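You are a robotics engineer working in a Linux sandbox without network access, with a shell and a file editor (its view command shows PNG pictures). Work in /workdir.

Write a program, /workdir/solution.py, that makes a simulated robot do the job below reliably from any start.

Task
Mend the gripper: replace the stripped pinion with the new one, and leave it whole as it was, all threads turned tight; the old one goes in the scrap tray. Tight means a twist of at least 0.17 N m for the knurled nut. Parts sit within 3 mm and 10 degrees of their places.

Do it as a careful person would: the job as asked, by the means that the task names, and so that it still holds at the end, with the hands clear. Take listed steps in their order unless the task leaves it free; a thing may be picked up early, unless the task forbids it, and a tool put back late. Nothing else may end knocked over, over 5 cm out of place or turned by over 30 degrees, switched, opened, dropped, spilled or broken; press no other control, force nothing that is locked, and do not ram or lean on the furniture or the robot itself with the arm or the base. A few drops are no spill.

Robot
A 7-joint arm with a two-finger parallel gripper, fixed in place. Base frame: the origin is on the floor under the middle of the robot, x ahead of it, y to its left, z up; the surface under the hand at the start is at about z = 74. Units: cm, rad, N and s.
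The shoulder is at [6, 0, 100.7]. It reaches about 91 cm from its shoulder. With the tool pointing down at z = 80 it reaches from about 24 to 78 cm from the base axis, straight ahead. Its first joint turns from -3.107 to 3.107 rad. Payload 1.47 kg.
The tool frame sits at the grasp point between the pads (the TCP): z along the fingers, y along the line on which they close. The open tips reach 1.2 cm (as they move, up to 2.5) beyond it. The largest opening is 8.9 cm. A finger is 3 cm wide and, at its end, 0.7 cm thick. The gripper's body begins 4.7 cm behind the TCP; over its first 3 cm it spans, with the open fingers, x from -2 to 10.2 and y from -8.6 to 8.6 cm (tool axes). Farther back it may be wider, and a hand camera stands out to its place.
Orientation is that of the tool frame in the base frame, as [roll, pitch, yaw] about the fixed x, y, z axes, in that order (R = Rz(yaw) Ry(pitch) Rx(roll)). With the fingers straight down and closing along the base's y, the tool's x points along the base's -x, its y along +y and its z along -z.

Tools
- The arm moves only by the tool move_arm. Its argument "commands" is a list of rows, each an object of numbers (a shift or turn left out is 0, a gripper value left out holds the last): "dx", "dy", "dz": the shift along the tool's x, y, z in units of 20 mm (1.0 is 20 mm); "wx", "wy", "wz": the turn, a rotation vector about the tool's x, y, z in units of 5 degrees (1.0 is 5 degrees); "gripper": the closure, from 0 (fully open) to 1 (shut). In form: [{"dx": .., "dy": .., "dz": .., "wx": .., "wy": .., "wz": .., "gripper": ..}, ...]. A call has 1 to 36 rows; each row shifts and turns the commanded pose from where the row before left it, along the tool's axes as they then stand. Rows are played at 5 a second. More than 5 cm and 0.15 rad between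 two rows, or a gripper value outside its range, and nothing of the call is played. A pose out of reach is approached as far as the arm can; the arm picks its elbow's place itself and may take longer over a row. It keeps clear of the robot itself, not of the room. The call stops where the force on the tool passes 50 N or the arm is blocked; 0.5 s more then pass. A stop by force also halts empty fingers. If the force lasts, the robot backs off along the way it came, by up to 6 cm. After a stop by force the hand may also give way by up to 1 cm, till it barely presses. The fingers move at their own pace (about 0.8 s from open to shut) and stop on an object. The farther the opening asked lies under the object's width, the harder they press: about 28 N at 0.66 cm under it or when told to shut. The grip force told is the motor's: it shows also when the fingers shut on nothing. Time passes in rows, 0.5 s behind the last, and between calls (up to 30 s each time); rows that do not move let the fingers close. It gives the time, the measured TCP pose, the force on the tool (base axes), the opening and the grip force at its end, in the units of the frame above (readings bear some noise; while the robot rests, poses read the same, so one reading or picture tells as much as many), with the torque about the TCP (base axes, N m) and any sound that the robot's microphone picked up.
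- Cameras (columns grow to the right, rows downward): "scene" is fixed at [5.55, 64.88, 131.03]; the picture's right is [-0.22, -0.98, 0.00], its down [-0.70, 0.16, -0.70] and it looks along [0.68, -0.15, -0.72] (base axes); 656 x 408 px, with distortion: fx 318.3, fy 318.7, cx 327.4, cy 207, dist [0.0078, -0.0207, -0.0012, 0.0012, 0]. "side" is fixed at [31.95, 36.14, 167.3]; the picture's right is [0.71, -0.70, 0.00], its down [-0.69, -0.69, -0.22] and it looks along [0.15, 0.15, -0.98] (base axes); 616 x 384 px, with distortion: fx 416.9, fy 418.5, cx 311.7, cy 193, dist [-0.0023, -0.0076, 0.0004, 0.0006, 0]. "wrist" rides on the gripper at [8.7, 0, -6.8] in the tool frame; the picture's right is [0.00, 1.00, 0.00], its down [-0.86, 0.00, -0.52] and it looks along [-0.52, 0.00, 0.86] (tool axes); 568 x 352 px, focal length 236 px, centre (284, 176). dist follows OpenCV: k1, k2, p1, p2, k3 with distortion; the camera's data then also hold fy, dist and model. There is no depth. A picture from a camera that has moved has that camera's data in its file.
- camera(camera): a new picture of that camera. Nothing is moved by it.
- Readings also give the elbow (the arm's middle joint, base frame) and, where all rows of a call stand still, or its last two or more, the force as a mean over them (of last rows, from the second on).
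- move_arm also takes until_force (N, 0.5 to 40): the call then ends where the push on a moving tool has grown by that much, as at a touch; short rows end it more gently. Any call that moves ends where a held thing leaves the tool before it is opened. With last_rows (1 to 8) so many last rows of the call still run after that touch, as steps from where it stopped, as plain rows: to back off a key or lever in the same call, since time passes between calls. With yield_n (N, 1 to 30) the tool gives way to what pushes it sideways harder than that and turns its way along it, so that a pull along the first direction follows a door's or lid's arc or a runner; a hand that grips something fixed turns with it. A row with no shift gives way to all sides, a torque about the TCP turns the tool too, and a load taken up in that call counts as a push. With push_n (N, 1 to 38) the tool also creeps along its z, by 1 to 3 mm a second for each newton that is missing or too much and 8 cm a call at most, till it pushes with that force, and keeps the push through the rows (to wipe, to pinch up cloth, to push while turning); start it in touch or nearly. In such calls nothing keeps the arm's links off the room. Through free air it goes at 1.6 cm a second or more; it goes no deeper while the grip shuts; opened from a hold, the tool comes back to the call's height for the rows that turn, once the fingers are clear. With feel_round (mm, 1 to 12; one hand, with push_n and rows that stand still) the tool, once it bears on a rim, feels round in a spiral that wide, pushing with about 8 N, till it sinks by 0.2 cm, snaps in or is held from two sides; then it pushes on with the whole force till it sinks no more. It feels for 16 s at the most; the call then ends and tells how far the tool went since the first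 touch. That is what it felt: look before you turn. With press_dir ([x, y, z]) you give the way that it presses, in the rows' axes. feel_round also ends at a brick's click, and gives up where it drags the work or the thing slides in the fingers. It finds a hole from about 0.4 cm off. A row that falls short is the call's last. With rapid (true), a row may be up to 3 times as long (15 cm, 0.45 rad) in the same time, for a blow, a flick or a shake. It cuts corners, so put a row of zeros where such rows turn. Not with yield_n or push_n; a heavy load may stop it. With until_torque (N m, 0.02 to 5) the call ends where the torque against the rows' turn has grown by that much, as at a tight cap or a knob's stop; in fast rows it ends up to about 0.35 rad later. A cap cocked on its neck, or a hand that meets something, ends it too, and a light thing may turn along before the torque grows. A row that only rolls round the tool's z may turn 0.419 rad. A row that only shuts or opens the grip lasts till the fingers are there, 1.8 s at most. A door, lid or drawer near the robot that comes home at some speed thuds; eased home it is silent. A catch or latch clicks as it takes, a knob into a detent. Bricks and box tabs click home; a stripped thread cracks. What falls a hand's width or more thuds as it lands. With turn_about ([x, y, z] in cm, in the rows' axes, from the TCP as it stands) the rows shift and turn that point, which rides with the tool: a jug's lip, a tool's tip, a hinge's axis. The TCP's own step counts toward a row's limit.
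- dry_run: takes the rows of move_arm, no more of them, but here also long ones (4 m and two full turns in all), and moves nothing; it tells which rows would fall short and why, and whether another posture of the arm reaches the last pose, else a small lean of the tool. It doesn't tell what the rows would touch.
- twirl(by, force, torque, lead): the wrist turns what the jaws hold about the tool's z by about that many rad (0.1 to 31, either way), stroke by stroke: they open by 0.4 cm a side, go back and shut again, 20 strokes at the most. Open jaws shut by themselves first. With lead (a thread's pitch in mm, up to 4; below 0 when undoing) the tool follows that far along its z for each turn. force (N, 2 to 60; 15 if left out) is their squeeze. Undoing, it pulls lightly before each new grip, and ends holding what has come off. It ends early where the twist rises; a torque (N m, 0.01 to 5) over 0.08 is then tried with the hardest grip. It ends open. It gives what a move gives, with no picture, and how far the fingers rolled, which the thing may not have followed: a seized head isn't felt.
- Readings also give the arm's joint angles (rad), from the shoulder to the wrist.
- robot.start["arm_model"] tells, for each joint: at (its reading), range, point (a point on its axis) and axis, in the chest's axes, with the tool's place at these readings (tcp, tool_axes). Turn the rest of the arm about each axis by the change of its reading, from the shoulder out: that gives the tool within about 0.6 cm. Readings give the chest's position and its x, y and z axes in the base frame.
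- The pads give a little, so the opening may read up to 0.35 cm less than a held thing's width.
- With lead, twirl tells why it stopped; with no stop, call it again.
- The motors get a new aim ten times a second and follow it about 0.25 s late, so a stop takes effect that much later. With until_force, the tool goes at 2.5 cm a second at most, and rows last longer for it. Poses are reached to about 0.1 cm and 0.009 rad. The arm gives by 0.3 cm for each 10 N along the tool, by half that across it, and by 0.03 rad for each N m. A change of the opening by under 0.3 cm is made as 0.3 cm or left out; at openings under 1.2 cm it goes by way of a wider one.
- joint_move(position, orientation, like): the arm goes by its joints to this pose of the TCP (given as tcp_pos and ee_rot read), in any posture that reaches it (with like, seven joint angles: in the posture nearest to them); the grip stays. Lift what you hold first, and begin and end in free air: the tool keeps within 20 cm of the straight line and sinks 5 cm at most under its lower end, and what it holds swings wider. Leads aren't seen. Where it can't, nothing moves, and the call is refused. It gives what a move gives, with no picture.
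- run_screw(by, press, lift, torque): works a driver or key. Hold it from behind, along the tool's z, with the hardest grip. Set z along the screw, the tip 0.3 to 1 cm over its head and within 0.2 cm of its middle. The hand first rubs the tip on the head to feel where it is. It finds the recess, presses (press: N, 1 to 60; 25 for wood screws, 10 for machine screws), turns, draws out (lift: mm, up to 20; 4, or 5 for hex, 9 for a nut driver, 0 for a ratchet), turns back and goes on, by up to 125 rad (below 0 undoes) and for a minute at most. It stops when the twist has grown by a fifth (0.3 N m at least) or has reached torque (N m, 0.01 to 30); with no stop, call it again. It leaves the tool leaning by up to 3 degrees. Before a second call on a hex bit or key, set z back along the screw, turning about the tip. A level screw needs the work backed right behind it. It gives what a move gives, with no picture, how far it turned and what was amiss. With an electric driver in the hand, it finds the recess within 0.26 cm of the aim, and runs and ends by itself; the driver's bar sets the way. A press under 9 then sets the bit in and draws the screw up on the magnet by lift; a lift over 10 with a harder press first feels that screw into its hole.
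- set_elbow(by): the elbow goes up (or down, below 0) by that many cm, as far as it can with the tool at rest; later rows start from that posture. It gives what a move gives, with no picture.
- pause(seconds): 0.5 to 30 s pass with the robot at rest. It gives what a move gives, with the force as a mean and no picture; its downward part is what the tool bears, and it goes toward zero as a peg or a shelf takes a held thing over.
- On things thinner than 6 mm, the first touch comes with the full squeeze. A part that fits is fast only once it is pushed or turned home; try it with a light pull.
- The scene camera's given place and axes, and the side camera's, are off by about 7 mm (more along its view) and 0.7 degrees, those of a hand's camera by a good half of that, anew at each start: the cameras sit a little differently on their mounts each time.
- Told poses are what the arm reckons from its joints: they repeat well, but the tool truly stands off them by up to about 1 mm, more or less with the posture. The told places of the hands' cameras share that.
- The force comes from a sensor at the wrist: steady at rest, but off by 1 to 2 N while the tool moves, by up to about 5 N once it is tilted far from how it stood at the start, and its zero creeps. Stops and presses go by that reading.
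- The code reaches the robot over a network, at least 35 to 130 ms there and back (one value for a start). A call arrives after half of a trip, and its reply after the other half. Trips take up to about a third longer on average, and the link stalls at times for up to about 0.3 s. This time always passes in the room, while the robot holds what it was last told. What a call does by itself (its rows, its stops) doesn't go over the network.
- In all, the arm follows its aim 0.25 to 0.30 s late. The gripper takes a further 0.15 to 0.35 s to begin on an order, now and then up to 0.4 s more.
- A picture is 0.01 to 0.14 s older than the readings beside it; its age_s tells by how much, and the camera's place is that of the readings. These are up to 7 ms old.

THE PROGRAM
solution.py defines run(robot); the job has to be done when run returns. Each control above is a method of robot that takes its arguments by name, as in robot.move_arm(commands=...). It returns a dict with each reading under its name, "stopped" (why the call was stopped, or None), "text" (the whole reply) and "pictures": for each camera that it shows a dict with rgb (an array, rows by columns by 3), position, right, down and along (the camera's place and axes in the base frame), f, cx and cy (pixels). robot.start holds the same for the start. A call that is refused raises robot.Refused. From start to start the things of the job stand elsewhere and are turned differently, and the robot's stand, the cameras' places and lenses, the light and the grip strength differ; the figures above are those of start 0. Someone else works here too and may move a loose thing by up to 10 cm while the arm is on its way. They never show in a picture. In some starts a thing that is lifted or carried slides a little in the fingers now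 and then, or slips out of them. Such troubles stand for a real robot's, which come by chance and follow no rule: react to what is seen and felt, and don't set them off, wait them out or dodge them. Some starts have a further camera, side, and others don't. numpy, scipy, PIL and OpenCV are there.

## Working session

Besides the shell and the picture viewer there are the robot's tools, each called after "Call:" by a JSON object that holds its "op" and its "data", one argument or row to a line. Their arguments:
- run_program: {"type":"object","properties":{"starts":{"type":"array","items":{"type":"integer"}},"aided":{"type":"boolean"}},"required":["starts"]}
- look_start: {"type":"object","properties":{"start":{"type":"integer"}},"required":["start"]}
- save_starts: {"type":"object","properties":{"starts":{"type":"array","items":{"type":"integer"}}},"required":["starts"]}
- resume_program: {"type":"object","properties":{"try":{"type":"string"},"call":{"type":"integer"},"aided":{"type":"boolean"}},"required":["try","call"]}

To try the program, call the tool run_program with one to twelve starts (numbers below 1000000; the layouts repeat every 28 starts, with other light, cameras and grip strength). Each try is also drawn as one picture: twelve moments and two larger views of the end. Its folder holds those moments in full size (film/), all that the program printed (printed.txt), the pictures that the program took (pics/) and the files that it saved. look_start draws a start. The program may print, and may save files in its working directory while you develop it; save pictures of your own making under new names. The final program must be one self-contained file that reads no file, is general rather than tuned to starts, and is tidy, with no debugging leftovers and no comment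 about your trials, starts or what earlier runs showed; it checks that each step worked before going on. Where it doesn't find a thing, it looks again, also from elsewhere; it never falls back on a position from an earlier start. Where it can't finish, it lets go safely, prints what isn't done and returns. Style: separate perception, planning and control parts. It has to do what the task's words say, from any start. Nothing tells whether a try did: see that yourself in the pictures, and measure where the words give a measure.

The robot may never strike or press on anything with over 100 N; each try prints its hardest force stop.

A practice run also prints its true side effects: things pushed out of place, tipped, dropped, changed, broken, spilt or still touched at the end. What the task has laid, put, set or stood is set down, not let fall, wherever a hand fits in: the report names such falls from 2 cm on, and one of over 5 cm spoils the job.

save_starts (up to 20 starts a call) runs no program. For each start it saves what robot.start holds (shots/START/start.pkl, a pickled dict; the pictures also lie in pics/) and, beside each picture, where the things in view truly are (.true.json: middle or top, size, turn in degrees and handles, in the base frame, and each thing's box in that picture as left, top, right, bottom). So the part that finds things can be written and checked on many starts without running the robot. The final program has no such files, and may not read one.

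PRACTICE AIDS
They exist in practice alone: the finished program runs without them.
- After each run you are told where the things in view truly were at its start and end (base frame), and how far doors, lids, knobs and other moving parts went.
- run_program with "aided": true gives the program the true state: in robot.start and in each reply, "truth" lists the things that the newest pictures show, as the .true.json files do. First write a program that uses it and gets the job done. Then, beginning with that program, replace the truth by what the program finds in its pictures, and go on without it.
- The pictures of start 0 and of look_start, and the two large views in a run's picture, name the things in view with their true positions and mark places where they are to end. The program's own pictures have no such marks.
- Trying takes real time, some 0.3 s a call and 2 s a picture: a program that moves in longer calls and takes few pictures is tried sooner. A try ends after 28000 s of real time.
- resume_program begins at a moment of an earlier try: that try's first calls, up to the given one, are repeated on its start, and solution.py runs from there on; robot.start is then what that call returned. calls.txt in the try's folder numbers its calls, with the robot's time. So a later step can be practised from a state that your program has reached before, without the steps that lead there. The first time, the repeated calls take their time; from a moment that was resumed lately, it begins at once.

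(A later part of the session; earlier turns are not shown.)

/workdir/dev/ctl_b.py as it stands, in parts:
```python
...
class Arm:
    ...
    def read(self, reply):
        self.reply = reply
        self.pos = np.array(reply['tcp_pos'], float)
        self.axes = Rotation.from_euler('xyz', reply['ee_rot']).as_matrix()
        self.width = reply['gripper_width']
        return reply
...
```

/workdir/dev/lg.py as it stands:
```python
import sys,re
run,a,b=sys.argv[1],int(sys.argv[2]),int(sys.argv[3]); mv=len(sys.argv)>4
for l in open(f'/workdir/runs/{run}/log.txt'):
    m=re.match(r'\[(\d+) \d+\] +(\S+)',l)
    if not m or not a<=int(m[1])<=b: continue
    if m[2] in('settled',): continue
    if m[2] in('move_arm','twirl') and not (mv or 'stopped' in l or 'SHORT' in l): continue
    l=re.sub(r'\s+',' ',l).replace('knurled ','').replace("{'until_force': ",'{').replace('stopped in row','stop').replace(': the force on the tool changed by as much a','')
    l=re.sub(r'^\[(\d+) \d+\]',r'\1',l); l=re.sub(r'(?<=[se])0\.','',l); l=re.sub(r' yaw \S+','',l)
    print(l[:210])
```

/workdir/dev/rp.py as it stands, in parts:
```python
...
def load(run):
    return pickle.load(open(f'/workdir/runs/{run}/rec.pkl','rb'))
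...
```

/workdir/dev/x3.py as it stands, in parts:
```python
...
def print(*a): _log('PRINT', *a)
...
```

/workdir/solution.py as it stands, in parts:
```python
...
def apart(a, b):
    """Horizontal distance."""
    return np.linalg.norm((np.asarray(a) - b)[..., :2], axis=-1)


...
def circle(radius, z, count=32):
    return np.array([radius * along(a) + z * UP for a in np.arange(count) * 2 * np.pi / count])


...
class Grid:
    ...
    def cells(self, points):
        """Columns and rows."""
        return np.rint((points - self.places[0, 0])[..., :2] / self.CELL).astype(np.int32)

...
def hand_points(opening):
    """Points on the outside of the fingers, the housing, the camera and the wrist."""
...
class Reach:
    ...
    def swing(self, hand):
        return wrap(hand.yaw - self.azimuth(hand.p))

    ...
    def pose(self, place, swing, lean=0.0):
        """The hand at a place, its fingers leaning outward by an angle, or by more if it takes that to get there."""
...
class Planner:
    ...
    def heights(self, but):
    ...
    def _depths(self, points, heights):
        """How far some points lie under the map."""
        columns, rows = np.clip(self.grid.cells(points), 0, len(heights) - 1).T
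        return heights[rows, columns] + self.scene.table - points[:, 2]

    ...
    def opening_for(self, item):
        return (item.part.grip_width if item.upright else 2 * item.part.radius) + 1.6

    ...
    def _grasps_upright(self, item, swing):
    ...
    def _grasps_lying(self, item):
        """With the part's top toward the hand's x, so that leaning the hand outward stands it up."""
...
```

Call:
{"op": "run_program", "data": {
  "starts": [0,1,2,3,4,8,11,13,16,19,22,23],
  "aided": true
}}

```text
start 0: the program ran to its end; ended at 1650 s after 836 calls; force stops 0; side effects: none; picture: runs/020_start0/film.png
truly, at the start (base frame, cm): gripper body middle [34.1, 55.3, 77.0], turned -42.0 degrees; pinion middle [46.0, 44.3, 75.5], turned -44.0 degrees; gripper cover middle [35.5, 56.8, 79.2], turned -42.0 degrees; knurled nut middle [31.4, 60.6, 79.4], turned -42.0 degrees; knurled nut middle [39.6, 53.1, 79.4], turned -42.0 degrees; stripped pinion middle [35.5, 56.8, 78.7], turned -42.0 degrees; scrap tray top [58.6, 36.7, 74.4], turned -162.0 degrees; scrap tray middle [58.6, 36.7, 75.4], turned -162.0 degrees; coil spring middle [75.7, 25.9, 76.7], turned -45.0 degrees; blue carriage middle [73.4, 14.0, 75.2], turned -57.0 degrees; coil spring middle [79.1, 22.5, 76.7], turned -45.0 degrees
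truly, at the end (base frame, cm): gripper body middle [34.1, 55.3, 77.0], turned -42.0 degrees; pinion middle [46.0, 44.3, 75.5], turned -44.0 degrees; gripper cover middle [17.5, 58.0, 74.9], turned -106.0 degrees; knurled nut middle [39.8, 43.3, 75.2], turned -38.0 degrees; knurled nut middle [41.1, 45.5, 75.2], turned -36.0 degrees; stripped pinion middle [59.8, 35.9, 75.7], turned -50.0 degrees; scrap tray top [58.6, 36.7, 74.4], turned -162.0 degrees; scrap tray middle [58.6, 36.7, 75.4], turned -162.0 degrees; coil spring middle [75.7, 25.9, 76.7], turned -45.0 degrees; coil spring middle [79.1, 22.5, 76.7], turned -45.0 degrees; blue carriage middle [73.4, 14.0, 75.2], turned -57.0 degrees; peg board middle [79.3, 22.3, 75.7], turned -45.0 degrees; pink marker middle [82.7, 18.8, 80.8], turned -45.0 degrees; gripper leaflet middle [66.6, 73.7, 87.3], turned -34.0 degrees
57-413 knu [3.4, 8.7, -3.6] 0 -> FAILED too many setbacks with the knurled nut ['the knurled nut slipped out ', 'stopped in row 3: the held t', 'the knurled nut could not be', 'the knurled nut would not st', 'stopped in row 27: the held ']
448-756 knu [-9.5, -12.8, -3.6] 180 -> FAILED the knurled nut was not found ['stopped in row 6: the held t', 'stopped in row 3: the held t', 'the knurled nut slipped out ', 'stopped in row 3: the held t']
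791-836 str [2.7, 0.7, 0.6] 90 -> ok [32.0, 0.9, -2.6] 114

start 1: the program ran to its end; ended at 1074 s after 586 calls; force stops 0; side effects: gr nut1 on the floor; picture: runs/020_start1/film.png
truly, at the start (base frame, cm): gripper body middle [29.4, 60.5, 77.0], turned -20.0 degrees; pinion middle [54.2, 31.3, 75.5], turned -119.0 degrees; gripper cover middle [30.2, 62.5, 79.2], turned -20.0 degrees; knurled nut middle [24.9, 64.4, 79.4], turned -20.0 degrees; knurled nut middle [35.4, 60.5, 79.4], turned -20.0 degrees; stripped pinion middle [30.2, 62.5, 78.7], turned -20.0 degrees; scrap tray top [53.5, 52.7, 74.4], turned -154.0 degrees
truly, at the end (base frame, cm): gripper body middle [29.4, 60.5, 77.0], turned -20.0 degrees; pinion middle [16.9, 63.6, 75.5], turned 37.0 degrees; gripper cover middle [37.8, 46.1, 74.9], turned 57.0 degrees; knurled nut middle [28.5, 75.2, 74.7], turned -64.0 degrees; knurled nut middle [-6.7, 60.1, 1.2], turned 28.0 degrees; stripped pinion middle [53.2, 52.4, 75.6], turned 156.0 degrees; scrap tray top [53.5, 52.7, 74.4], turned -154.0 degrees; yellow air line middle [8.7, 73.0, 74.3]; yellow plug middle [18.0, 78.6, 74.6], turned -45.0 degrees; yellow plug middle [14.2, 82.4, 74.6], turned -45.0 degrees; blue plug middle [9.9, 86.0, 74.6], turned -45.0 degrees; blue air line middle [0.5, 80.4, 74.3]; blue plug middle [6.1, 89.8, 74.6], turned -45.0 degrees; black plug middle [3.1, 94.5, 74.6], turned -45.0 degrees; scrap tray middle [53.5, 52.7, 75.4], turned -154.0 degrees
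59-104 knu [-33.8, -15.1, -77.1] 90 -> FAILED the knurled nut was not found 
138-272 knu [-5.7, 10.8, -3.6] 0 -> FAILED too many setbacks with the knurled nut ['the fingers missed the knurl', 'the fingers missed the knurl', 'the fingers missed the knurl', 'the fingers missed the knurl', 'the fingers missed the knurl']
308-350 str [-4.1, 8.5, -3.1] 110 -> ok [25.1, -1.4, -2.7] 110 
368-421 new [-5.4, 7.7, -2.8] 0 -> ok [-12.8, -3.5, -2.8] 0 
442-514 new [-9.4, 7.3, -3.0] 115 -> ok [-12.7, -3.4, -2.8] 0 
530-586 new [-4.1, 9.3, -2.8] 0 -> ok [-12.9, -3.6, -2.8] 0

start 2: the program ran to its end; ended at 1287 s after 668 calls; force stops 0; side effects: gr nut1 on the floor; picture: runs/020_start2/film.png
truly, at the start (base frame, cm): gripper body middle [37.4, 57.1, 77.0], turned -24.0 degrees; pinion middle [65.0, 43.2, 75.5], turned -53.0 degrees; gripper cover middle [38.2, 59.1, 79.2], turned -24.0 degrees; knurled nut middle [33.1, 61.3, 79.4], turned -24.0 degrees; knurled nut middle [43.3, 56.8, 79.4], turned -24.0 degrees; stripped pinion middle [38.2, 59.1, 78.7], turned -24.0 degrees; scrap tray top [48.3, 34.0, 74.4], turned 164.0 degrees; scrap tray middle [48.3, 34.0, 75.4], turned 164.0 degrees
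truly, at the end (base frame, cm): gripper body middle [37.4, 57.1, 77.0], turned -24.0 degrees; pinion middle [68.1, 55.7, 75.3], turned -89.0 degrees; gripper cover middle [52.2, 47.5, 74.9], turned 47.0 degrees; knurled nut middle [25.1, 60.2, 74.7], turned 6.0 degrees; knurled nut middle [0.9, 39.2, 0.7], turned 33.0 degrees; stripped pinion middle [48.2, 33.7, 75.9], turned -82.0 degrees; scrap tray top [48.3, 34.0, 74.4], turned 164.0 degrees; gripper leaflet middle [74.3, 65.7, 87.3], turned -42.0 degrees; scrap tray middle [48.3, 34.0, 75.4], turned 164.0 degrees; coil spring middle [79.2, 22.3, 76.7], turned -45.0 degrees; coil spring middle [82.6, 18.9, 76.7], turned -45.0 degrees; peg board middle [82.8, 18.7, 75.7], turned -45.0 degrees; pink marker middle [86.3, 15.3, 80.8], turned -45.0 degrees
62-139 knu [-26.4, -33.1, -77.6] 180 -> FAILED the knurled nut was not found ['the fingers missed the knurl']
173-336 knu [7.0, -10.4, -3.6] 180 -> ok [-12.7, -4.1, -3.6] 0 
356-451 knu [4.8, -1.1, 1.4] 45 -> ok [-12.5, -4.2, -3.6] 0 
487-520 str [-4.5, 1.9, 1.5] 0 -> ok [19.2, -19.3, -2.4] 0 
565-608 new [8.8, -11.9, -2.8] 0 -> ok [-10.0, -10.0, -2.8] 0 
629-667 new [28.7, 8.8, -3.0] 114 -> FAILED too many setbacks with the new pinion ['there is no room for the fin', 'there is no room for the fin', 'there is no room for the fin', 'there is no room for the fin', 'there is no room for the fin']

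start 3: the program ran to its end; ended at 1048 s after 572 calls; force stops 0; side effects: none; picture: runs/020_start3/film.png
truly, at the start (base frame, cm): gripper body middle [40.4, 53.5, 77.0], turned -91.0 degrees; pinion middle [50.7, 34.3, 75.5], turned -67.0 degrees; gripper cover middle [42.5, 53.5, 79.2], turned -91.0 degrees; knurled nut middle [42.6, 59.1, 79.4], turned -91.0 degrees; knurled nut middle [42.4, 47.9, 79.4], turned -91.0 degrees; stripped pinion middle [42.5, 53.5, 78.7], turned -91.0 degrees; scrap tray top [42.1, 25.7, 74.4], turned -122.0 degrees; yellow air line middle [5.1, 69.5, 74.3]; scrap tray middle [42.1, 25.7, 75.4], turned -122.0 degrees; yellow plug middle [14.5, 75.0, 74.6], turned -45.0 degrees
truly, at the end (base frame, cm): gripper body middle [40.4, 53.5, 77.0], turned -91.0 degrees; pinion middle [42.2, 40.3, 75.5], turned -83.0 degrees; gripper cover middle [29.3, 40.3, 74.9], turned 61.0 degrees; knurled nut middle [53.3, 48.4, 74.7], turned -62.0 degrees; knurled nut middle [49.8, 65.4, 74.7], turned -131.0 degrees; stripped pinion middle [43.2, 25.7, 75.9], turned 28.0 degrees; scrap tray top [42.1, 25.7, 74.4], turned -122.0 degrees; scrap tray middle [42.1, 25.7, 75.4], turned -122.0 degrees; gripper leaflet middle [60.6, 70.6, 87.3], turned -49.0 degrees; coil spring middle [72.1, 22.3, 76.7], turned -45.0 degrees; coil spring middle [75.5, 18.9, 76.7], turned -45.0 degrees; blue carriage middle [69.9, 10.5, 75.2], turned -57.0 degrees; peg board middle [75.7, 18.7, 75.7], turned -45.0 degrees; pink marker middle [79.2, 15.3, 80.8], turned -45.0 degrees
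60-82 knu [-12.0, 7.2, -3.6] 180 -> FAILED too many setbacks with the knurled nut ['there is no room for the fin', 'there is no room for the fin', 'there is no room for the fin', 'there is no room for the fin', 'there is no room for the fin']
116-140 knu [-3.9, -1.7, 1.1] 0 -> ok [5.1, 10.7, -3.6] 0 
160-187 knu [-3.6, -1.0, 1.1] 0 -> ok [5.0, 10.8, -3.6] 0 
229-257 str [-5.8, 2.2, 1.5] 0 -> ok [27.8, 0.9, -2.4] 0 
281-339 new [1.5, 0.3, 1.1] 36 -> ok [13.2, -0.4, -2.8] 0 ['the new pinion slipped out o']
360-454 new [-2.1, 1.8, 0.7] 85 -> ok [13.2, -0.3, -2.8] 0 
471-572 new [-3.0, 0.4, 0.9] 23 -> ok [13.2, -0.2, -2.8] 0

start 4: the program ran to its end; ended at 943 s after 516 calls; force stops 0; side effects: none; picture: runs/020_start4/film.png
truly, at the start (base frame, cm): gripper body middle [47.8, 14.9, 77.0], turned -75.0 degrees; pinion middle [73.3, 5.1, 75.5], turned 47.0 degrees; gripper cover middle [49.8, 15.4, 79.2], turned -75.0 degrees; knurled nut middle [48.4, 20.8, 79.4], turned -75.0 degrees; knurled nut middle [51.3, 10.0, 79.4], turned -75.0 degrees; stripped pinion middle [49.8, 15.4, 78.7], turned -75.0 degrees; scrap tray top [60.0, -6.8, 74.4], turned -112.0 degrees; scrap tray middle [60.0, -6.8, 75.4], turned -112.0 degrees; yellow air line middle [47.7, 50.5, 74.3]
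truly, at the end (base frame, cm): gripper body middle [47.8, 14.9, 77.0], turned -75.0 degrees; pinion middle [62.3, 13.3, 75.5], turned -132.0 degrees; gripper cover middle [60.7, 29.4, 74.9], turned -153.0 degrees; knurled nut middle [60.5, 20.3, 74.7], turned 127.0 degrees; knurled nut middle [96.9, 59.3, 75.5], turned -135.0 degrees; stripped pinion middle [61.1, -7.0, 75.9], turned 92.0 degrees; scrap tray top [60.1, -6.8, 74.4], turned -112.0 degrees; scrap tray middle [60.1, -6.8, 75.4], turned -112.0 degrees; gripper leaflet middle [91.1, 2.7, 87.3], turned -90.0 degrees; yellow plug middle [58.3, 47.8, 74.6], turned -90.0 degrees; yellow air line middle [47.7, 50.5, 74.3]; yellow plug middle [58.3, 53.2, 74.6], turned -90.0 degrees; coil spring middle [61.8, -30.2, 76.7], turned -90.0 degrees
62-113 knu [-30.1, 56.8, -2.8] 90 -> FAILED the knurled nut was not found 
147-173 knu [4.6, -2.6, 1.1] 0 -> ok [-1.5, 11.6, -3.6] 0 
193-218 knu [-1.1, 2.9, 1.2] 8 -> ok [-1.6, 11.6, -3.6] 0 
252-285 str [3.5, 0.5, 1.4] 8 -> ok [24.6, 5.1, -2.4] 0 
303-371 new [0.3, 13.4, -2.1] 35 -> ok [5.2, 11.4, -2.8] 0 
390-472 new [11.9, 1.7, -3.0] 115 -> ok [5.2, 11.3, -2.8] 0 
489-516 new [1.3, 1.4, 1.3] 9 -> ok [5.4, 11.5, -2.8] 0

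start 8: the program ran to its end; ended at 1697 s after 905 calls; force stops 0; side effects: none; picture: runs/020_start8/film.png
truly, at the start (base frame, cm): gripper body middle [31.3, 44.7, 77.0], turned -14.0 degrees; pinion middle [44.3, 64.3, 75.5], turned 141.0 degrees; gripper cover middle [31.9, 46.7, 79.2], turned -14.0 degrees; knurled nut middle [26.4, 48.1, 79.4], turned -14.0 degrees; knurled nut middle [37.3, 45.4, 79.4], turned -14.0 degrees; stripped pinion middle [31.9, 46.7, 78.7], turned -14.0 degrees; scrap tray top [55.1, 46.2, 74.4], turned -56.0 degrees; blue carriage middle [69.9, 10.5, 75.2], turned -57.0 degrees; coil spring middle [72.1, 22.3, 76.7], turned -45.0 degrees
truly, at the end (base frame, cm): gripper body middle [31.3, 44.7, 77.0], turned -14.0 degrees; pinion middle [42.6, 54.3, 75.5], turned 12.0 degrees; gripper cover middle [15.5, 52.7, 74.9], turned -101.0 degrees; knurled nut middle [29.8, 59.1, 74.7], turned 97.0 degrees; knurled nut middle [36.2, 57.6, 74.7], turned 105.0 degrees; stripped pinion middle [55.1, 47.9, 75.6], turned 129.0 degrees; scrap tray top [54.8, 46.0, 74.4], turned -53.0 degrees; scrap tray middle [54.8, 46.0, 75.4], turned -53.0 degrees; gripper leaflet middle [65.9, 66.6, 87.3], turned -44.0 degrees; yellow plug middle [14.5, 75.0, 74.6], turned -45.0 degrees; yellow plug middle [10.7, 78.9, 74.6], turned -45.0 degrees; yellow air line middle [5.1, 69.5, 74.3]; coil spring middle [72.1, 22.3, 76.7], turned -45.0 degrees
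59-224 knu [19.5, 13.6, -3.6] 180 -> ok [1.5, 11.6, -3.6] 0 ['the fingers missed the knurl']
244-291 knu [1.7, 1.9, 1.3] 21 -> ok [1.5, 11.6, -3.6] 0 
327-406 knu [-1.4, -2.2, 1.4] 45 -> ok [-4.9, 11.5, -3.6] 0 
422-477 knu [-3.1, 1.0, 1.6] 90 -> ok [-5.0, 11.5, -3.6] 0 
516-560 str [-2.6, -0.8, 0.5] 85 -> ok [22.2, 6.8, -2.7] 110 
604-712 new [-1.2, -9.2, -3.0] 115 -> ok [8.6, 10.1, -2.8] 0 
733-778 new [-1.1, 1.0, 1.7] 18 -> ok [8.6, 10.0, -2.8] 0 
793-905 new [-1.5, 1.2, 0.6] 91 -> ok [8.6, 10.0, -2.8] 0 ['the new pinion is caught on ']

start 11: the program ran to its end; ended at 1162 s after 597 calls; force stops 0; side effects: none; picture: runs/020_start11/film.png
truly, at the start (base frame, cm): gripper body middle [43.0, 53.3, 77.0], turned -42.0 degrees; pinion middle [54.4, 45.7, 75.5], turned 11.0 degrees; gripper cover middle [44.4, 54.9, 79.2], turned -42.0 degrees; knurled nut middle [40.2, 58.6, 79.4], turned -42.0 degrees; knurled nut middle [48.6, 51.2, 79.4], turned -42.0 degrees; stripped pinion middle [44.4, 54.9, 78.7], turned -42.0 degrees; scrap tray top [68.4, 40.2, 74.4], turned -45.0 degrees; yellow air line middle [15.7, 73.0, 74.3]; yellow plug middle [25.1, 78.6, 74.6], turned -45.0 degrees
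truly, at the end (base frame, cm): gripper body middle [43.0, 53.3, 77.0], turned -41.0 degrees; pinion middle [32.8, 62.4, 75.5], turned -98.0 degrees; gripper cover middle [45.6, 36.8, 74.9], turned 45.0 degrees; knurled nut middle [69.7, 53.6, 75.2], turned -46.0 degrees; knurled nut middle [43.9, 84.2, 75.2], turned -123.0 degrees; stripped pinion middle [67.7, 40.8, 75.9], turned 177.0 degrees; scrap tray top [68.5, 40.2, 74.4], turned -45.0 degrees; yellow plug middle [25.1, 78.6, 74.6], turned -45.0 degrees; yellow air line middle [15.7, 73.0, 74.3]; yellow plug middle [21.3, 82.4, 74.6], turned -45.0 degrees; blue air line middle [7.6, 80.4, 74.3]; blue plug middle [13.2, 89.8, 74.6], turned -45.0 degrees; gripper leaflet middle [67.9, 68.7, 87.3], turned -39.0 degrees; black plug middle [10.1, 94.5, 74.6], turned -45.0 degrees; scrap tray middle [68.5, 40.2, 75.4], turned -45.0 degrees
57-137 knu [-19.8, 21.7, -3.0] 90 -> FAILED the knurled nut was not found ['the fingers missed the knurl']
172-200 knu [19.8, 15.8, -3.0] 146 -> FAILED too many setbacks with the knurled nut ['there is no room for the fin', 'there is no room for the fin', 'there is no room for the fin', 'there is no room for the fin', 'there is no room for the fin']
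237-282 str [-1.5, 1.8, 1.5] 9 -> ok [26.8, 4.9, -2.3] 0 
297-382 new [-2.1, 0.6, 0.7] 92 -> ok [-13.7, -2.0, -2.7] 0 
403-516 new [-11.8, -0.7, -2.9] 115 -> ok [-13.7, -1.9, -2.7] 0 
532-597 new [3.0, 2.7, 1.3] 109 -> ok [-13.7, -2.0, -2.7] 0

start 13: the program ran to its end; ended at 794 s after 415 calls; force stops 0; side effects: none; picture: runs/020_start13/film.png
truly, at the start (base frame, cm): gripper body middle [37.1, 49.0, 77.0], turned -22.0 degrees; pinion middle [58.2, 50.1, 75.5], turned 23.0 degrees; gripper cover middle [37.9, 50.9, 79.2], turned -22.0 degrees; knurled nut middle [32.7, 53.0, 79.4], turned -22.0 degrees; knurled nut middle [43.1, 48.8, 79.4], turned -22.0 degrees; stripped pinion middle [37.9, 50.9, 78.7], turned -22.0 degrees; scrap tray top [57.2, 34.2, 74.4], turned -134.0 degrees; yellow air line middle [12.2, 62.4, 74.3]; blue air line middle [4.1, 69.8, 74.3]; yellow plug middle [21.6, 68.0, 74.6], turned -45.0 degrees; yellow plug middle [17.8, 71.8, 74.6], turned -45.0 degrees
truly, at the end (base frame, cm): gripper body middle [37.1, 49.0, 77.0], turned -22.0 degrees; pinion middle [35.5, 52.0, 79.2], turned -71.0 degrees; gripper cover middle [37.6, 31.2, 74.9], turned 47.0 degrees; knurled nut middle [24.7, 52.1, 74.7], turned -70.0 degrees; knurled nut middle [56.3, 63.1, 75.0], turned -154.0 degrees; stripped pinion middle [57.3, 34.9, 75.5], turned 7.0 degrees; scrap tray top [57.2, 34.2, 74.4], turned -134.0 degrees; yellow plug middle [21.6, 68.0, 74.6], turned -45.0 degrees; yellow air line middle [12.2, 62.4, 74.3]; scrap tray middle [57.2, 34.2, 75.4], turned -134.0 degrees; yellow plug middle [17.8, 71.8, 74.6], turned -45.0 degrees; blue plug middle [13.4, 75.4, 74.6], turned -45.0 degrees; gripper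 leaflet middle [75.3, 58.0, 87.3], turned -52.0 degrees; blue air line middle [4.1, 69.8, 74.3]; blue plug middle [9.6, 79.2, 74.6], turned -45.0 degrees
59-106 knu [12.0, 17.8, -3.2] 42 -> FAILED too many setbacks with the knurled nut ['the fingers missed the knurl', 'there is no room for the fin', 'there is no room for the fin', 'there is no room for the fin', 'there is no room for the fin']
139-169 knu [1.3, 2.5, 1.2] 0 -> ok [-12.5, -3.7, -3.5] 0 
190-239 knu [-4.7, 2.2, 1.5] 42 -> ok [-12.6, -3.8, -3.5] 0 
277-318 str [-2.1, 0.3, 0.1] 104 -> ok [24.1, -7.5, -2.7] 105 
354-382 new [-3.4, -3.6, 1.6] 6 -> ok [-13.5, 2.7, -2.7] 0 
402-414 new [-2.6, 0.1, 1.0] 22 -> FAILED too many setbacks with the new pinion ['there is no room for the fin', 'there is no room for the fin', 'there is no room for the fin', 'there is no room for the fin', 'there is no room for the fin']

start 16: the program ran to its end; ended at 1321 s after 706 calls; force stops 0; side effects: none; picture: runs/020_start16/film.png
truly, at the start (base frame, cm): gripper body middle [48.9, 49.8, 77.0], turned -7.0 degrees; pinion middle [58.8, 36.8, 75.5], turned 118.0 degrees; gripper cover middle [49.1, 51.9, 79.2], turned -7.0 degrees; knurled nut middle [43.6, 52.6, 79.4], turned -7.0 degrees; knurled nut middle [54.7, 51.3, 79.4], turned -7.0 degrees; stripped pinion middle [49.1, 51.9, 78.7], turned -7.0 degrees; scrap tray top [72.0, 43.7, 74.4], turned -45.0 degrees
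truly, at the end (base frame, cm): gripper body middle [48.9, 49.8, 77.0], turned -6.0 degrees; pinion middle [48.8, 37.2, 75.5], turned -99.0 degrees; gripper cover middle [32.7, 56.4, 74.9], turned 66.0 degrees; knurled nut middle [76.6, 56.0, 74.7], turned 123.0 degrees; knurled nut middle [57.1, 67.1, 74.7], turned 62.0 degrees; stripped pinion middle [72.2, 44.3, 75.9], turned -176.0 degrees; scrap tray top [72.2, 43.6, 74.4], turned -46.0 degrees; scrap tray middle [72.2, 43.6, 75.4], turned -46.0 degrees; coil spring middle [86.3, 29.4, 76.7], turned -45.0 degrees; blue carriage middle [84.0, 17.5, 75.2], turned -57.0 degrees; coil spring middle [89.7, 26.0, 76.7], turned -45.0 degrees; gripper leaflet middle [75.6, 72.5, 87.3], turned -45.0 degrees
63-218 knu [-4.4, 9.6, -3.6] 180 -> FAILED too many setbacks with the knurled nut ['the fingers missed the knurl', 'the fingers missed the knurl', 'the fingers missed the knurl', 'the fingers missed the knurl', 'the fingers missed the knurl']
257-397 knu [6.3, 15.9, -3.6] 180 -> FAILED too many setbacks with the knurled nut ['the arm fell short.', 'the arm fell short.', 'the arm fell short.', 'the arm fell short.', 'the arm fell short.']
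435-478 str [-0.6, -1.6, 1.4] 9 -> ok [23.8, -5.1, -2.4] 0 
500-589 new [2.2, -0.2, 1.1] 39 -> ok [1.1, -14.7, -2.8] 0 ['the new pinion slipped out o']
605-631 new [3.1, -5.5, 1.3] 0 -> ok [1.3, -14.7, -2.8] 0 
652-706 new [-2.1, -0.2, 0.2] 115 -> ok [1.3, -14.7, -2.8] 0

start 19: the program ran to its end; ended at 1399 s after 742 calls; force stops 0; side effects: none; picture: runs/020_start19/film.png
truly, at the start (base frame, cm): gripper body middle [45.6, 41.3, 77.0], turned 3.0 degrees; pinion middle [58.5, 30.7, 75.5], turned -72.0 degrees; gripper cover middle [45.5, 43.4, 79.2], turned 3.0 degrees; knurled nut middle [39.9, 43.2, 79.4], turned 3.0 degrees; knurled nut middle [51.1, 43.7, 79.4], turned 3.0 degrees; stripped pinion middle [45.5, 43.4, 78.7], turned 3.0 degrees; scrap tray top [68.4, 26.0, 74.4], turned -45.0 degrees; scrap tray middle [68.4, 26.0, 75.4], turned -45.0 degrees
truly, at the end (base frame, cm): gripper body middle [45.6, 41.3, 77.0], turned 3.0 degrees; pinion middle [56.6, 56.6, 75.3], turned 102.0 degrees; gripper cover middle [29.2, 39.8, 74.9], turned 61.0 degrees; knurled nut middle [44.7, 34.6, 74.7], turned 41.0 degrees; knurled nut middle [40.4, 54.2, 74.7], turned -50.0 degrees; stripped pinion middle [68.5, 28.3, 75.5], turned -126.0 degrees; scrap tray top [68.5, 26.0, 74.4], turned -45.0 degrees; gripper leaflet middle [68.4, 61.2, 87.3], turned -44.0 degrees; scrap tray middle [68.5, 26.0, 75.4], turned -45.0 degrees; yellow plug middle [25.1, 64.4, 74.6], turned -45.0 degrees; yellow plug middle [21.3, 68.3, 74.6], turned -45.0 degrees; yellow air line middle [15.7, 58.9, 74.3]; blue plug middle [17.0, 71.9, 74.6], turned -45.0 degrees
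55-85 knu [5.1, 1.8, 1.1] 0 -> ok [-4.4, 11.1, -3.6] 0 
104-134 knu [-2.1, -2.9, 1.1] 0 -> ok [-4.4, 11.0, -3.6] 0 
172-210 knu [-0.6, -7.1, -3.6] 0 -> ok [-9.1, -9.5, -3.6] 0 
227-603 knu [-1.3, -8.8, -3.6] 180 -> FAILED too many setbacks with the knurled nut ['the knurled nut could not be', 'the knurled nut could not be', 'the knurled nut could not be', 'the knurled nut could not be', 'the knurled nut could not be']
661-701 str [1.1, 0.5, 0.6] 88 -> ok [22.1, -16.4, -2.8] 105 
719-741 new [11.9, 12.5, -3.0] 115 -> FAILED too many setbacks with the new pinion ['there is no room for the fin', 'there is no room for the fin', 'there is no room for the fin', 'there is no room for the fin', 'there is no room for the fin']

start 22: the program ran to its end; ended at 902 s after 482 calls; force stops 0; side effects: none; picture: runs/020_start22/film.png
truly, at the start (base frame, cm): gripper body middle [23.2, 54.6, 77.0], turned -46.0 degrees; pinion middle [38.5, 51.1, 75.5], turned -156.0 degrees; gripper cover middle [24.7, 56.1, 79.2], turned -46.0 degrees; knurled nut middle [20.8, 60.1, 79.4], turned -46.0 degrees; knurled nut middle [28.6, 52.1, 79.4], turned -46.0 degrees; stripped pinion middle [24.7, 56.1, 78.7], turned -46.0 degrees; scrap tray top [42.6, 40.7, 74.4], turned -48.0 degrees; scrap tray middle [42.6, 40.7, 75.4], turned -48.0 degrees
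truly, at the end (base frame, cm): gripper body middle [23.2, 54.6, 77.0], turned -46.0 degrees; pinion middle [16.2, 56.2, 76.2], turned -21.0 degrees; gripper cover middle [25.9, 38.3, 74.9], turned 64.0 degrees; knurled nut middle [11.5, 60.5, 74.7], turned -109.0 degrees; knurled nut middle [32.5, 67.6, 74.7], turned -92.0 degrees; stripped pinion middle [42.4, 40.5, 75.9], turned -17.0 degrees; scrap tray top [42.5, 40.7, 74.4], turned -48.0 degrees; yellow plug middle [7.4, 75.0, 74.6], turned -45.0 degrees; yellow air line middle [-1.9, 69.5, 74.3]; yellow plug middle [3.6, 78.9, 74.6], turned -45.0 degrees; blue plug middle [-0.7, 82.5, 74.6], turned -45.0 degrees; scrap tray middle [42.5, 40.7, 75.4], turned -48.0 degrees; blue air line middle [-10.1, 76.9, 74.3]; blue plug middle [-4.5, 86.3, 74.6], turned -45.0 degrees; gripper leaflet middle [54.8, 66.2, 87.3], turned -35.0 degrees; black plug middle [-7.5, 91.0, 74.6], turned -45.0 degrees
56-78 knu [-2.8, 13.5, -3.7] 180 -> FAILED too many setbacks with the knurled nut ['there is no room for the fin', 'there is no room for the fin', 'there is no room for the fin', 'there is no room for the fin', 'there is no room for the fin']
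138-167 knu [-9.6, 4.4, -3.7] 0 -> ok [-12.4, -6.3, -3.7] 0 
188-216 knu [-4.4, 1.9, 1.0] 0 -> ok [-12.4, -6.4, -3.7] 0 
255-320 str [-4.0, -1.0, 0.6] 83 -> ok [23.5, 1.6, -2.5] 0 ['the stripped pinion slipped ']
340-445 new [-7.9, -13.6, -3.1] 115 -> ok [0.1, -14.2, -2.9] 0 ['the new pinion slipped out o']
463-481 new [-6.1, -6.1, -2.2] 32 -> FAILED too many setbacks with the new pinion ['there is no room for the fin', 'there is no room for the fin', 'there is no room for the fin', 'there is no room for the fin', 'there is no room for the fin']

start 23: the program ran to its end; ended at 885 s after 461 calls; force stops 0; side effects: gr nut1 on the floor; picture: runs/020_start23/film.png
truly, at the start (base frame, cm): gripper body middle [39.5, 39.6, 77.0], turned -68.0 degrees; pinion middle [41.7, 20.6, 75.5], turned -180.0 degrees; gripper cover middle [41.5, 40.4, 79.2], turned -68.0 degrees; knurled nut middle [39.4, 45.6, 79.4], turned -68.0 degrees; knurled nut middle [43.5, 35.1, 79.4], turned -68.0 degrees; stripped pinion middle [41.5, 40.4, 78.7], turned -68.0 degrees; scrap tray top [57.8, 29.6, 74.4], turned -45.0 degrees; blue carriage middle [69.9, 3.4, 75.2], turned -57.0 degrees; scrap tray middle [57.8, 29.6, 75.4], turned -45.0 degrees; coil spring middle [72.1, 15.3, 76.7], turned -45.0 degrees; pink marker middle [79.2, 8.2, 80.8], turned -45.0 degrees; coil spring middle [75.5, 11.9, 76.7], turned -45.0 degrees; peg board middle [75.7, 11.7, 75.7], turned -45.0 degrees
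truly, at the end (base frame, cm): gripper body middle [39.5, 39.6, 77.0], turned -68.0 degrees; pinion middle [58.3, 49.2, 75.3], turned -70.0 degrees; gripper cover middle [28.3, 52.8, 74.9], turned 69.0 degrees; knurled nut middle [54.8, 53.2, 75.3], turned -9.0 degrees; knurled nut middle [-51.1, 65.6, 1.2], turned 173.0 degrees; stripped pinion middle [58.3, 29.5, 75.5], turned 151.0 degrees; scrap tray top [57.9, 29.6, 74.4], turned -45.0 degrees; gripper leaflet middle [65.4, 58.0, 87.3], turned -40.0 degrees; scrap tray middle [57.9, 29.6, 75.4], turned -45.0 degrees; peg board middle [75.7, 11.7, 75.7], turned -45.0 degrees
57-170 knu [-57.7, -76.7, -77.1] 90 -> FAILED the knurled nut was not found ['the arm fell short.', 'the fingers missed the knurl']
206-233 knu [-7.0, 17.1, -3.0] 136 -> FAILED too many setbacks with the knurled nut ['there is no room for the fin', 'there is no room for the fin', 'there is no room for the fin', 'there is no room for the fin', 'there is no room for the fin']
268-310 str [-0.6, 10.7, -3.2] 104 -> ok [16.3, 11.6, -2.8] 105 
336-390 new [-3.1, 0.5, 0.9] 24 -> ok [3.4, 11.9, -2.8] 0 
405-460 new [1.4, 12.2, -3.0] 115 -> FAILED too many setbacks with the new pinion ['there is no room for the fin', 'there is no room for the fin', 'there is no room for the fin', 'there is no room for the fin', 'there is no room for the fin']
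```

```bash
cd /workdir/dev; ls ../runs/020_start22/film | head -20; python3 - <<'EOF'
import cv2,glob,numpy as np
fs=sorted(glob.glob('/workdir/runs/020_start22/film/*'))
ims=[cv2.imread(f) for f in fs]; print([i.shape for i in ims][:3])
a=cv2.imread('/workdir/start0/pics/000_scene.png'); b=cv2.imread('/workdir/start0/pics/000_side.png')
t=[cv2.resize(i,(640,420)) for i in (a,b,ims[4],ims[10])]
cv2.imwrite('/tmp/a.png',np.vstack([np.hstack(t[:2]),np.hstack(t[2:])]))
EOF
python3 lg.py 020_start1 138 200 mv | grep -v "^1[45]. move" | cut -c1-150 | head -32
```

```text
00_0s.png
01_38s.png
02_67s.png
03_111s.png
04_161s.png
05_229s.png
06_287s.png
07_404s.png
08_560s.png
09_727s.png
10_812s.png
11_902s.png
[(400, 640, 3), (400, 640, 3), (400, 640, 3)]
138 DROP nut [-5.7, 10.8, -3.6] 0 
138 PRINT Looking for the nut. 
139 move_arm 1 [33.33, 68.91, 86.33] q7 0.77 F [-0.4, -0.2, 0.3] T 0.0 w 8.85 
151 identify nut True place [33.88 70.09 83.9 ] [28.65 74.59 74. ] lean 0.0 s90 s44 s43 s44 s41 s44 s90 e1.00 | true-est [-0.05 0.01 -0.05] tilt 0 
160 move_arm 6 [28.65, 74.58, 85.97] q7 1.986 F [-0.7, -0.3, 0.2] T -0.01 w 8.85 
161 identify nut True place [28.65 74.59 74. ] [28.67 74.57 74. ] lean 0.0 s87 s42 s38 s42 s49 s87 e1.00 | true-est [-0.07 0.03 -0.05] tilt 0 
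162 move_arm 5 [29.52, 73.77, 85.03] q7 1.518 F [-0.7, -0.2, 0.3] T -0.01 w 3.95 
163 track nut True [28.64 74.59 74. ] lean 0.0 e1.00 | true-est [-0.04 0.01 -0.05] tilt 0 
164 move_arm 10 {8} [29.56, 73.8, 80.68] q7 1.515 F [-0.6, -0.5, 0.1] T 0.0 w 3.95 
165 track nut True [28.62 74.63 74. ] lean 0.0 e1.00 | true-est [-0.02 -0.03 -0.05] tilt 0 
166 move_arm 4 [29.52, 73.82, 80.71] q7 1.517 F [-0.4, -0.4, 0.3] T 0.01 w 3.95 
167 move_arm 6 {6} [29.56, 73.83, 78.39] q7 1.51 F [-0.6, -0.7, 0.0] T -0.01 w 3.95 
168 track nut True [28.64 74.61 74. ] lean 0.0 e97 | true-est [-0.04 -0.01 -0.05] tilt 0 
169 move_arm 1 [29.56, 73.83, 78.4] q7 1.51 F [-0.8, -0.7, 0.0] T -0.01 w 0.0 
169 PRINT Trying again: the fingers missed the nut. 
170 move_arm 1 [29.56, 73.83, 78.4] q7 1.51 F [-0.7, -0.7, 0.0] T -0.01 w 3.19 
171 move_arm 4 [29.53, 73.83, 84.99] q7 1.524 F [-0.4, -0.3, 0.2] T 0.01 w 3.19 
171 PRINT Looking for the nut. 
172 move_arm 1 [29.52, 73.83, 85.0] q7 1.524 F [-0.6, -0.7, 0.3] T 0.0 w 8.85 
173 move_arm 5 [28.65, 74.57, 85.95] q7 1.988 F [-0.8, -0.5, 0.2] T -0.01 w 8.85 
175 move_arm 6 [30.2, 62.48, 86.06] q7 1.951 F [-0.5, -0.4, -0.3] T 0.02 w 8.85 
176 move_arm 12 [30.17, 62.53, 85.9] q7 0.653 F [-0.7, -0.4, 0.0] T 0.01 w 8.85 
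177 move_arm 6 [28.68, 74.58, 86.08] q7 0.675 F [-0.9, -0.4, 0.0] T -0.03 w 8.85 
179 move_arm 6 [30.3, 62.45, 86.06] q7 0.646 F [-0.8, -0.5, 0.0] T 0.01 w 8.85 
180 move_arm 24 [30.3, 62.52, 86.12] q7 -2.337 F [-0.3, 0.1, 0.2] T 0.01 w 8.85 
181 move_arm 6 [28.61, 74.55, 85.91] q7 -2.358 F [-0.6, 0.1, 0.1] T 0.0 w 8.85 
182 identify nut True place [28.64 74.61 74. ] [28.64 74.57 74. ] lean 0.0 s86 s42 s38 s41 s49 s86 e1.00 | true-est [-0.04 0.03 -0.05] tilt 0 
183 move_arm 6 [30.25, 62.47, 85.93] q7 -2.33 F [-0.6, -0.2, 0.0] T 0.01 w 8.85 
184 move_arm 34 [30.22, 62.51, 84.94] q7 1.873 F [-0.5, -0.4, 0.0] T 0.02 w 8.85 
185 move_arm 5 [29.33, 73.38, 85.01] q7 1.876 F [-0.4, -0.3, -0.3] T 0.0 w 3.95 
186 track nut True [28.66 74.59 74. ] lean 0.0 e1.00 | true-est [-0.06 0.01 -0.05] tilt 0 
187 move_arm 10 {8} [29.39, 73.46, 80.71] q7 1.868 F [-0.8, -0.4, 0.1] T -0.02 w 3.95 
```

View /tmp/a.png

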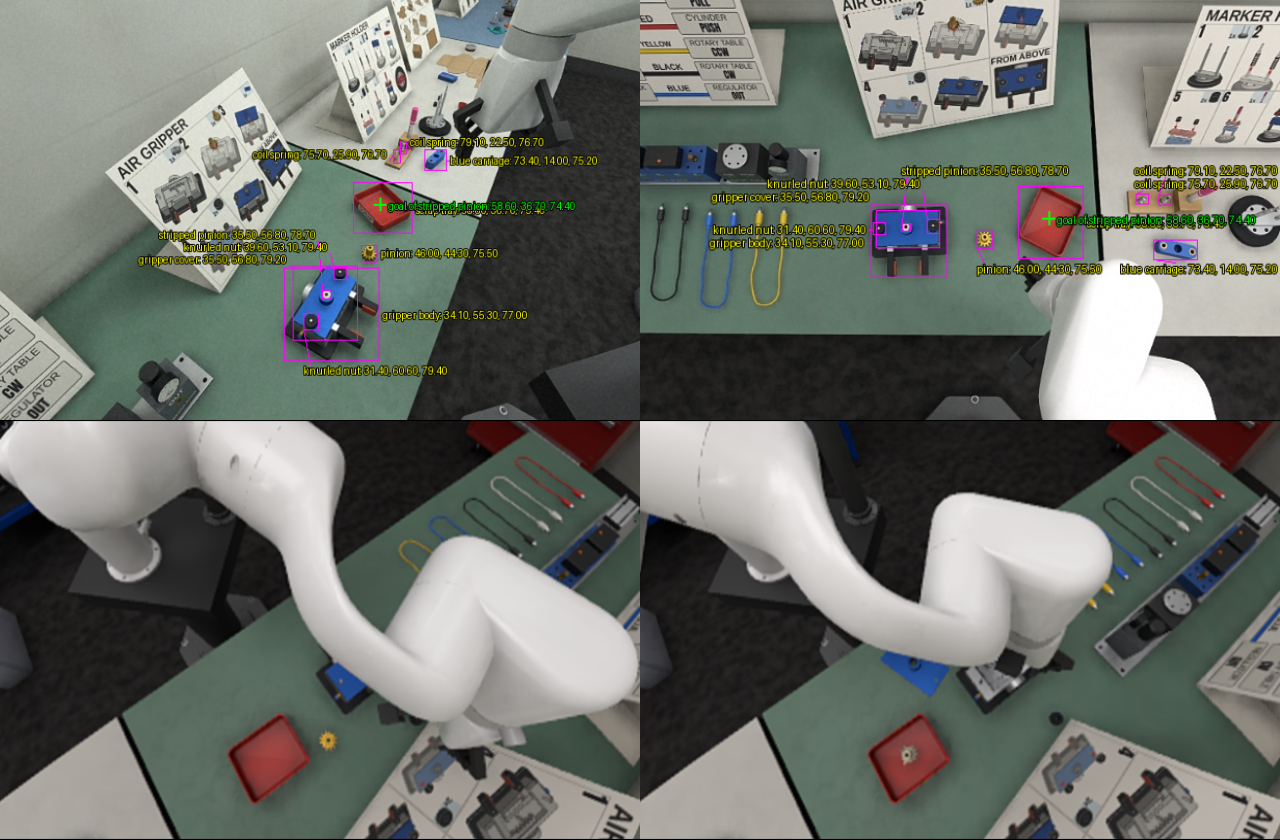

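```bash
cd /workdir/dev; cp ../solution.py sol020.py; cat > at.py <<'EOF'
# replay a run with the build that made it, up to a call; gives (g, repair)
import pickle,os,io,contextlib
class Stop(BaseException): pass
class Fake:
    class Refused(Exception): pass
    def __init__(s,start,calls,n): s.start=start; s.calls=calls; s.i=0; s.n=n
    def __getattr__(s,name):
        def call(**kw):
            if s.i>=s.n: raise Stop
            n,k,r=s.calls[s.i]; s.i+=1; assert n==name,(s.i,n,name); return r
        return call
def upto(run,n,build):
    st,calls=pickle.load(open(f'/workdir/runs/{run}/rec.pkl','rb')); g={'__name__':'sol'}; os.makedirs('/tmp/redo',exist_ok=True); os.chdir('/tmp/redo')
    exec(compile(open('/workdir/dev/'+build).read(),'s','exec'),g); R=[]; i0=g['Repair'].__init__
    def i1(s,a): R.append(s); i0(s,a)
    g['Repair'].__init__=i1; g['pickle']=type('x',(),{'dump':staticmethod(lambda *a:0)})
    try:
        with contextlib.redirect_stdout(io.StringIO()): g['run'](Fake(st,calls,n))
    except Stop: pass
    return g,R[0]
EOF
cat > t25.py <<'EOF'
from at import *
import numpy as np, cv2, sys
tiles=[]
for run,n,name in (('020_start1',161,'n1'),('020_start22',75,'n0'),('020_start3',78,'n0'),('020_start13',412,'new'),('020_start22',478,'new'),('020_start23',456,'new')):
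    g,R=upto(run,n,'sol020.py'); globals().update({k:v for k,v in g.items() if k[0]!='_' and k!='run'}); sc,P=R.scene,R.planner
    item={'n0':sc.nuts[0],'n1':sc.nuts[1],'new':sc.new_pinion}[name]; H=P.heights(item); op=P.opening_for(item)
    us=list(P._grasps_upright(item,None) if item.upright else P._grasps_lying(item)); print(run,item.pose.p,'lean',round(item.pose.lean,2),'dist',round(apart(item.pose.p,P.reach.shoulder)))
    for h in us[:3]:
        d=P._depths(h(hand_points(op)),H); print('   swing %.2f lean %.2f z %.2f depth %.2f'%(P.reach.swing(h),h.lean,h.p[2],d.max()),hand_points(op)[d.argmax()])
    im=np.dstack([np.clip(H*30,0,200)]*3).astype(np.uint8).copy(); cv2.circle(im,tuple(P.grid.cells(item.pose.p).tolist()),3,(0,0,255),-1); cv2.line(im,tuple(P.grid.cells(item.pose.p).tolist()),tuple(P.grid.cells(P.reach.shoulder).tolist()),(0,120,0))
    tiles.append(cv2.resize(im[::-1],(400,400)))
cv2.imwrite('/tmp/a.png',np.vstack([np.hstack(tiles[:3]),np.hstack(tiles[3:])]))
EOF
OMP_NUM_THREADS=1 python3 t25.py
```

```text
(no output)
```

View /tmp/a.png

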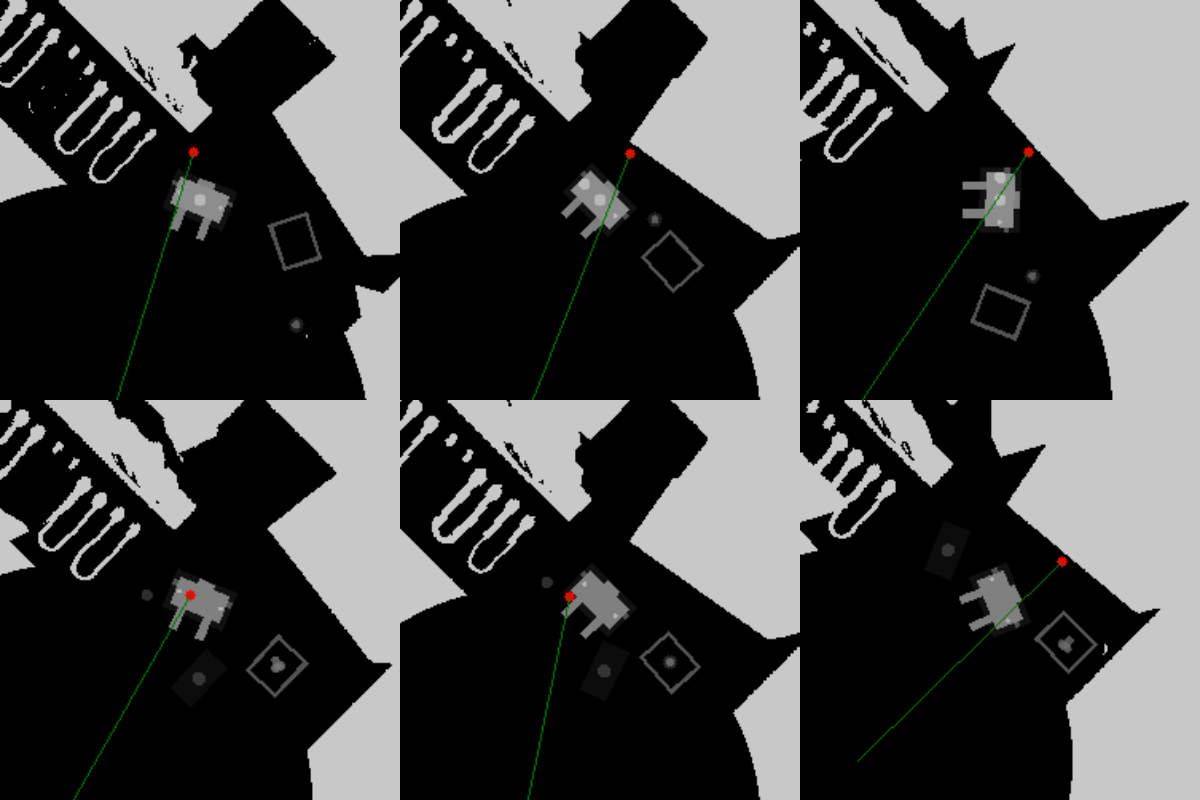

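```bash
cd /workdir/dev; sed -i "s/and k!='run'/and k not in('run','print')/" t25.py; OMP_NUM_THREADS=1 python3 t25.py; python3 - <<'EOF'
import json,glob
for f in sorted(glob.glob('/workdir/shots/*/pics/*scene.true.json')+glob.glob('/workdir/shots/*/*scene*.true.json'))[:3]:
    d=json.load(open(f)); d=d if isinstance(d,list) else d.get('things',d)
    for t in d:
        if any(k in t['name'] for k in('leaflet','air line','slide','rail')): print(f[15:18],t['name'],t.get('centre'),t.get('size'),t.get('tilt'))
EOF
```

```text
020_start1 [28.67 74.57 74.  ] lean 0.0 dist 78
   swing 2.60 lean 0.30 z 77.12 depth 1.25 [5.32 8.6  4.7 ]
   swing -2.60 lean 0.30 z 77.12 depth 1.18 [10.2  0.   4.7]
   swing 0.00 lean 0.30 z 77.12 depth 20.10 [7.76 2.87 4.7 ]
020_start22 [32.53 67.61 75.56] lean 3.14 dist 73
   swing 2.29 lean 0.44 z 77.30 depth 28.17 [-1.5  -2.   -2.38]
   swing -2.29 lean 0.44 z 77.30 depth 28.76 [ 0.    2.7  -2.38]
   swing 2.30 lean 0.26 z 77.20 depth 28.67 [-1.5  -2.   -2.38]
020_start3 [49.76 65.39 75.52] lean 3.14 dist 79
   swing 2.25 lean 0.65 z 78.36 depth 26.88 [ 0.   -2.7  -2.38]
   swing -2.25 lean 0.65 z 78.36 depth 27.72 [ 1.5   2.7  -2.38]
   swing 1.57 lean 0.40 z 77.43 depth 28.18 [ 1.5  -2.7  -2.38]
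020_start13 [35.59 52.27 79.21] lean 3.14 dist 60
   swing 1.60 lean 0.38 z 79.33 depth 1.56 [ 1.5  -2.5  -2.25]
   swing -1.60 lean 0.38 z 79.33 depth 1.56 [ 1.5  -2.5  -2.25]
   swing 2.30 lean 0.38 z 79.33 depth 1.56 [ 1.5  -2.5  -2.25]
020_start22 [17.   57.05 75.26] lean 0.8 dist 58
   swing 2.57 lean 0.38 z 77.18 depth 3.73 [ 1.5   2.5  -2.25]
   swing 2.58 lean 0.20 z 77.05 depth 3.72 [ 1.5   2.5  -2.25]
   swing 2.58 lean 0.00 z 76.80 depth 3.71 [-1.5   2.5  -2.25]
020_start23 [57.23 50.05 75.97] lean 2.0 dist 72
   swing -1.40 lean 0.04 z 76.83 depth 29.35 [-1.5   2.5  -2.25]
```

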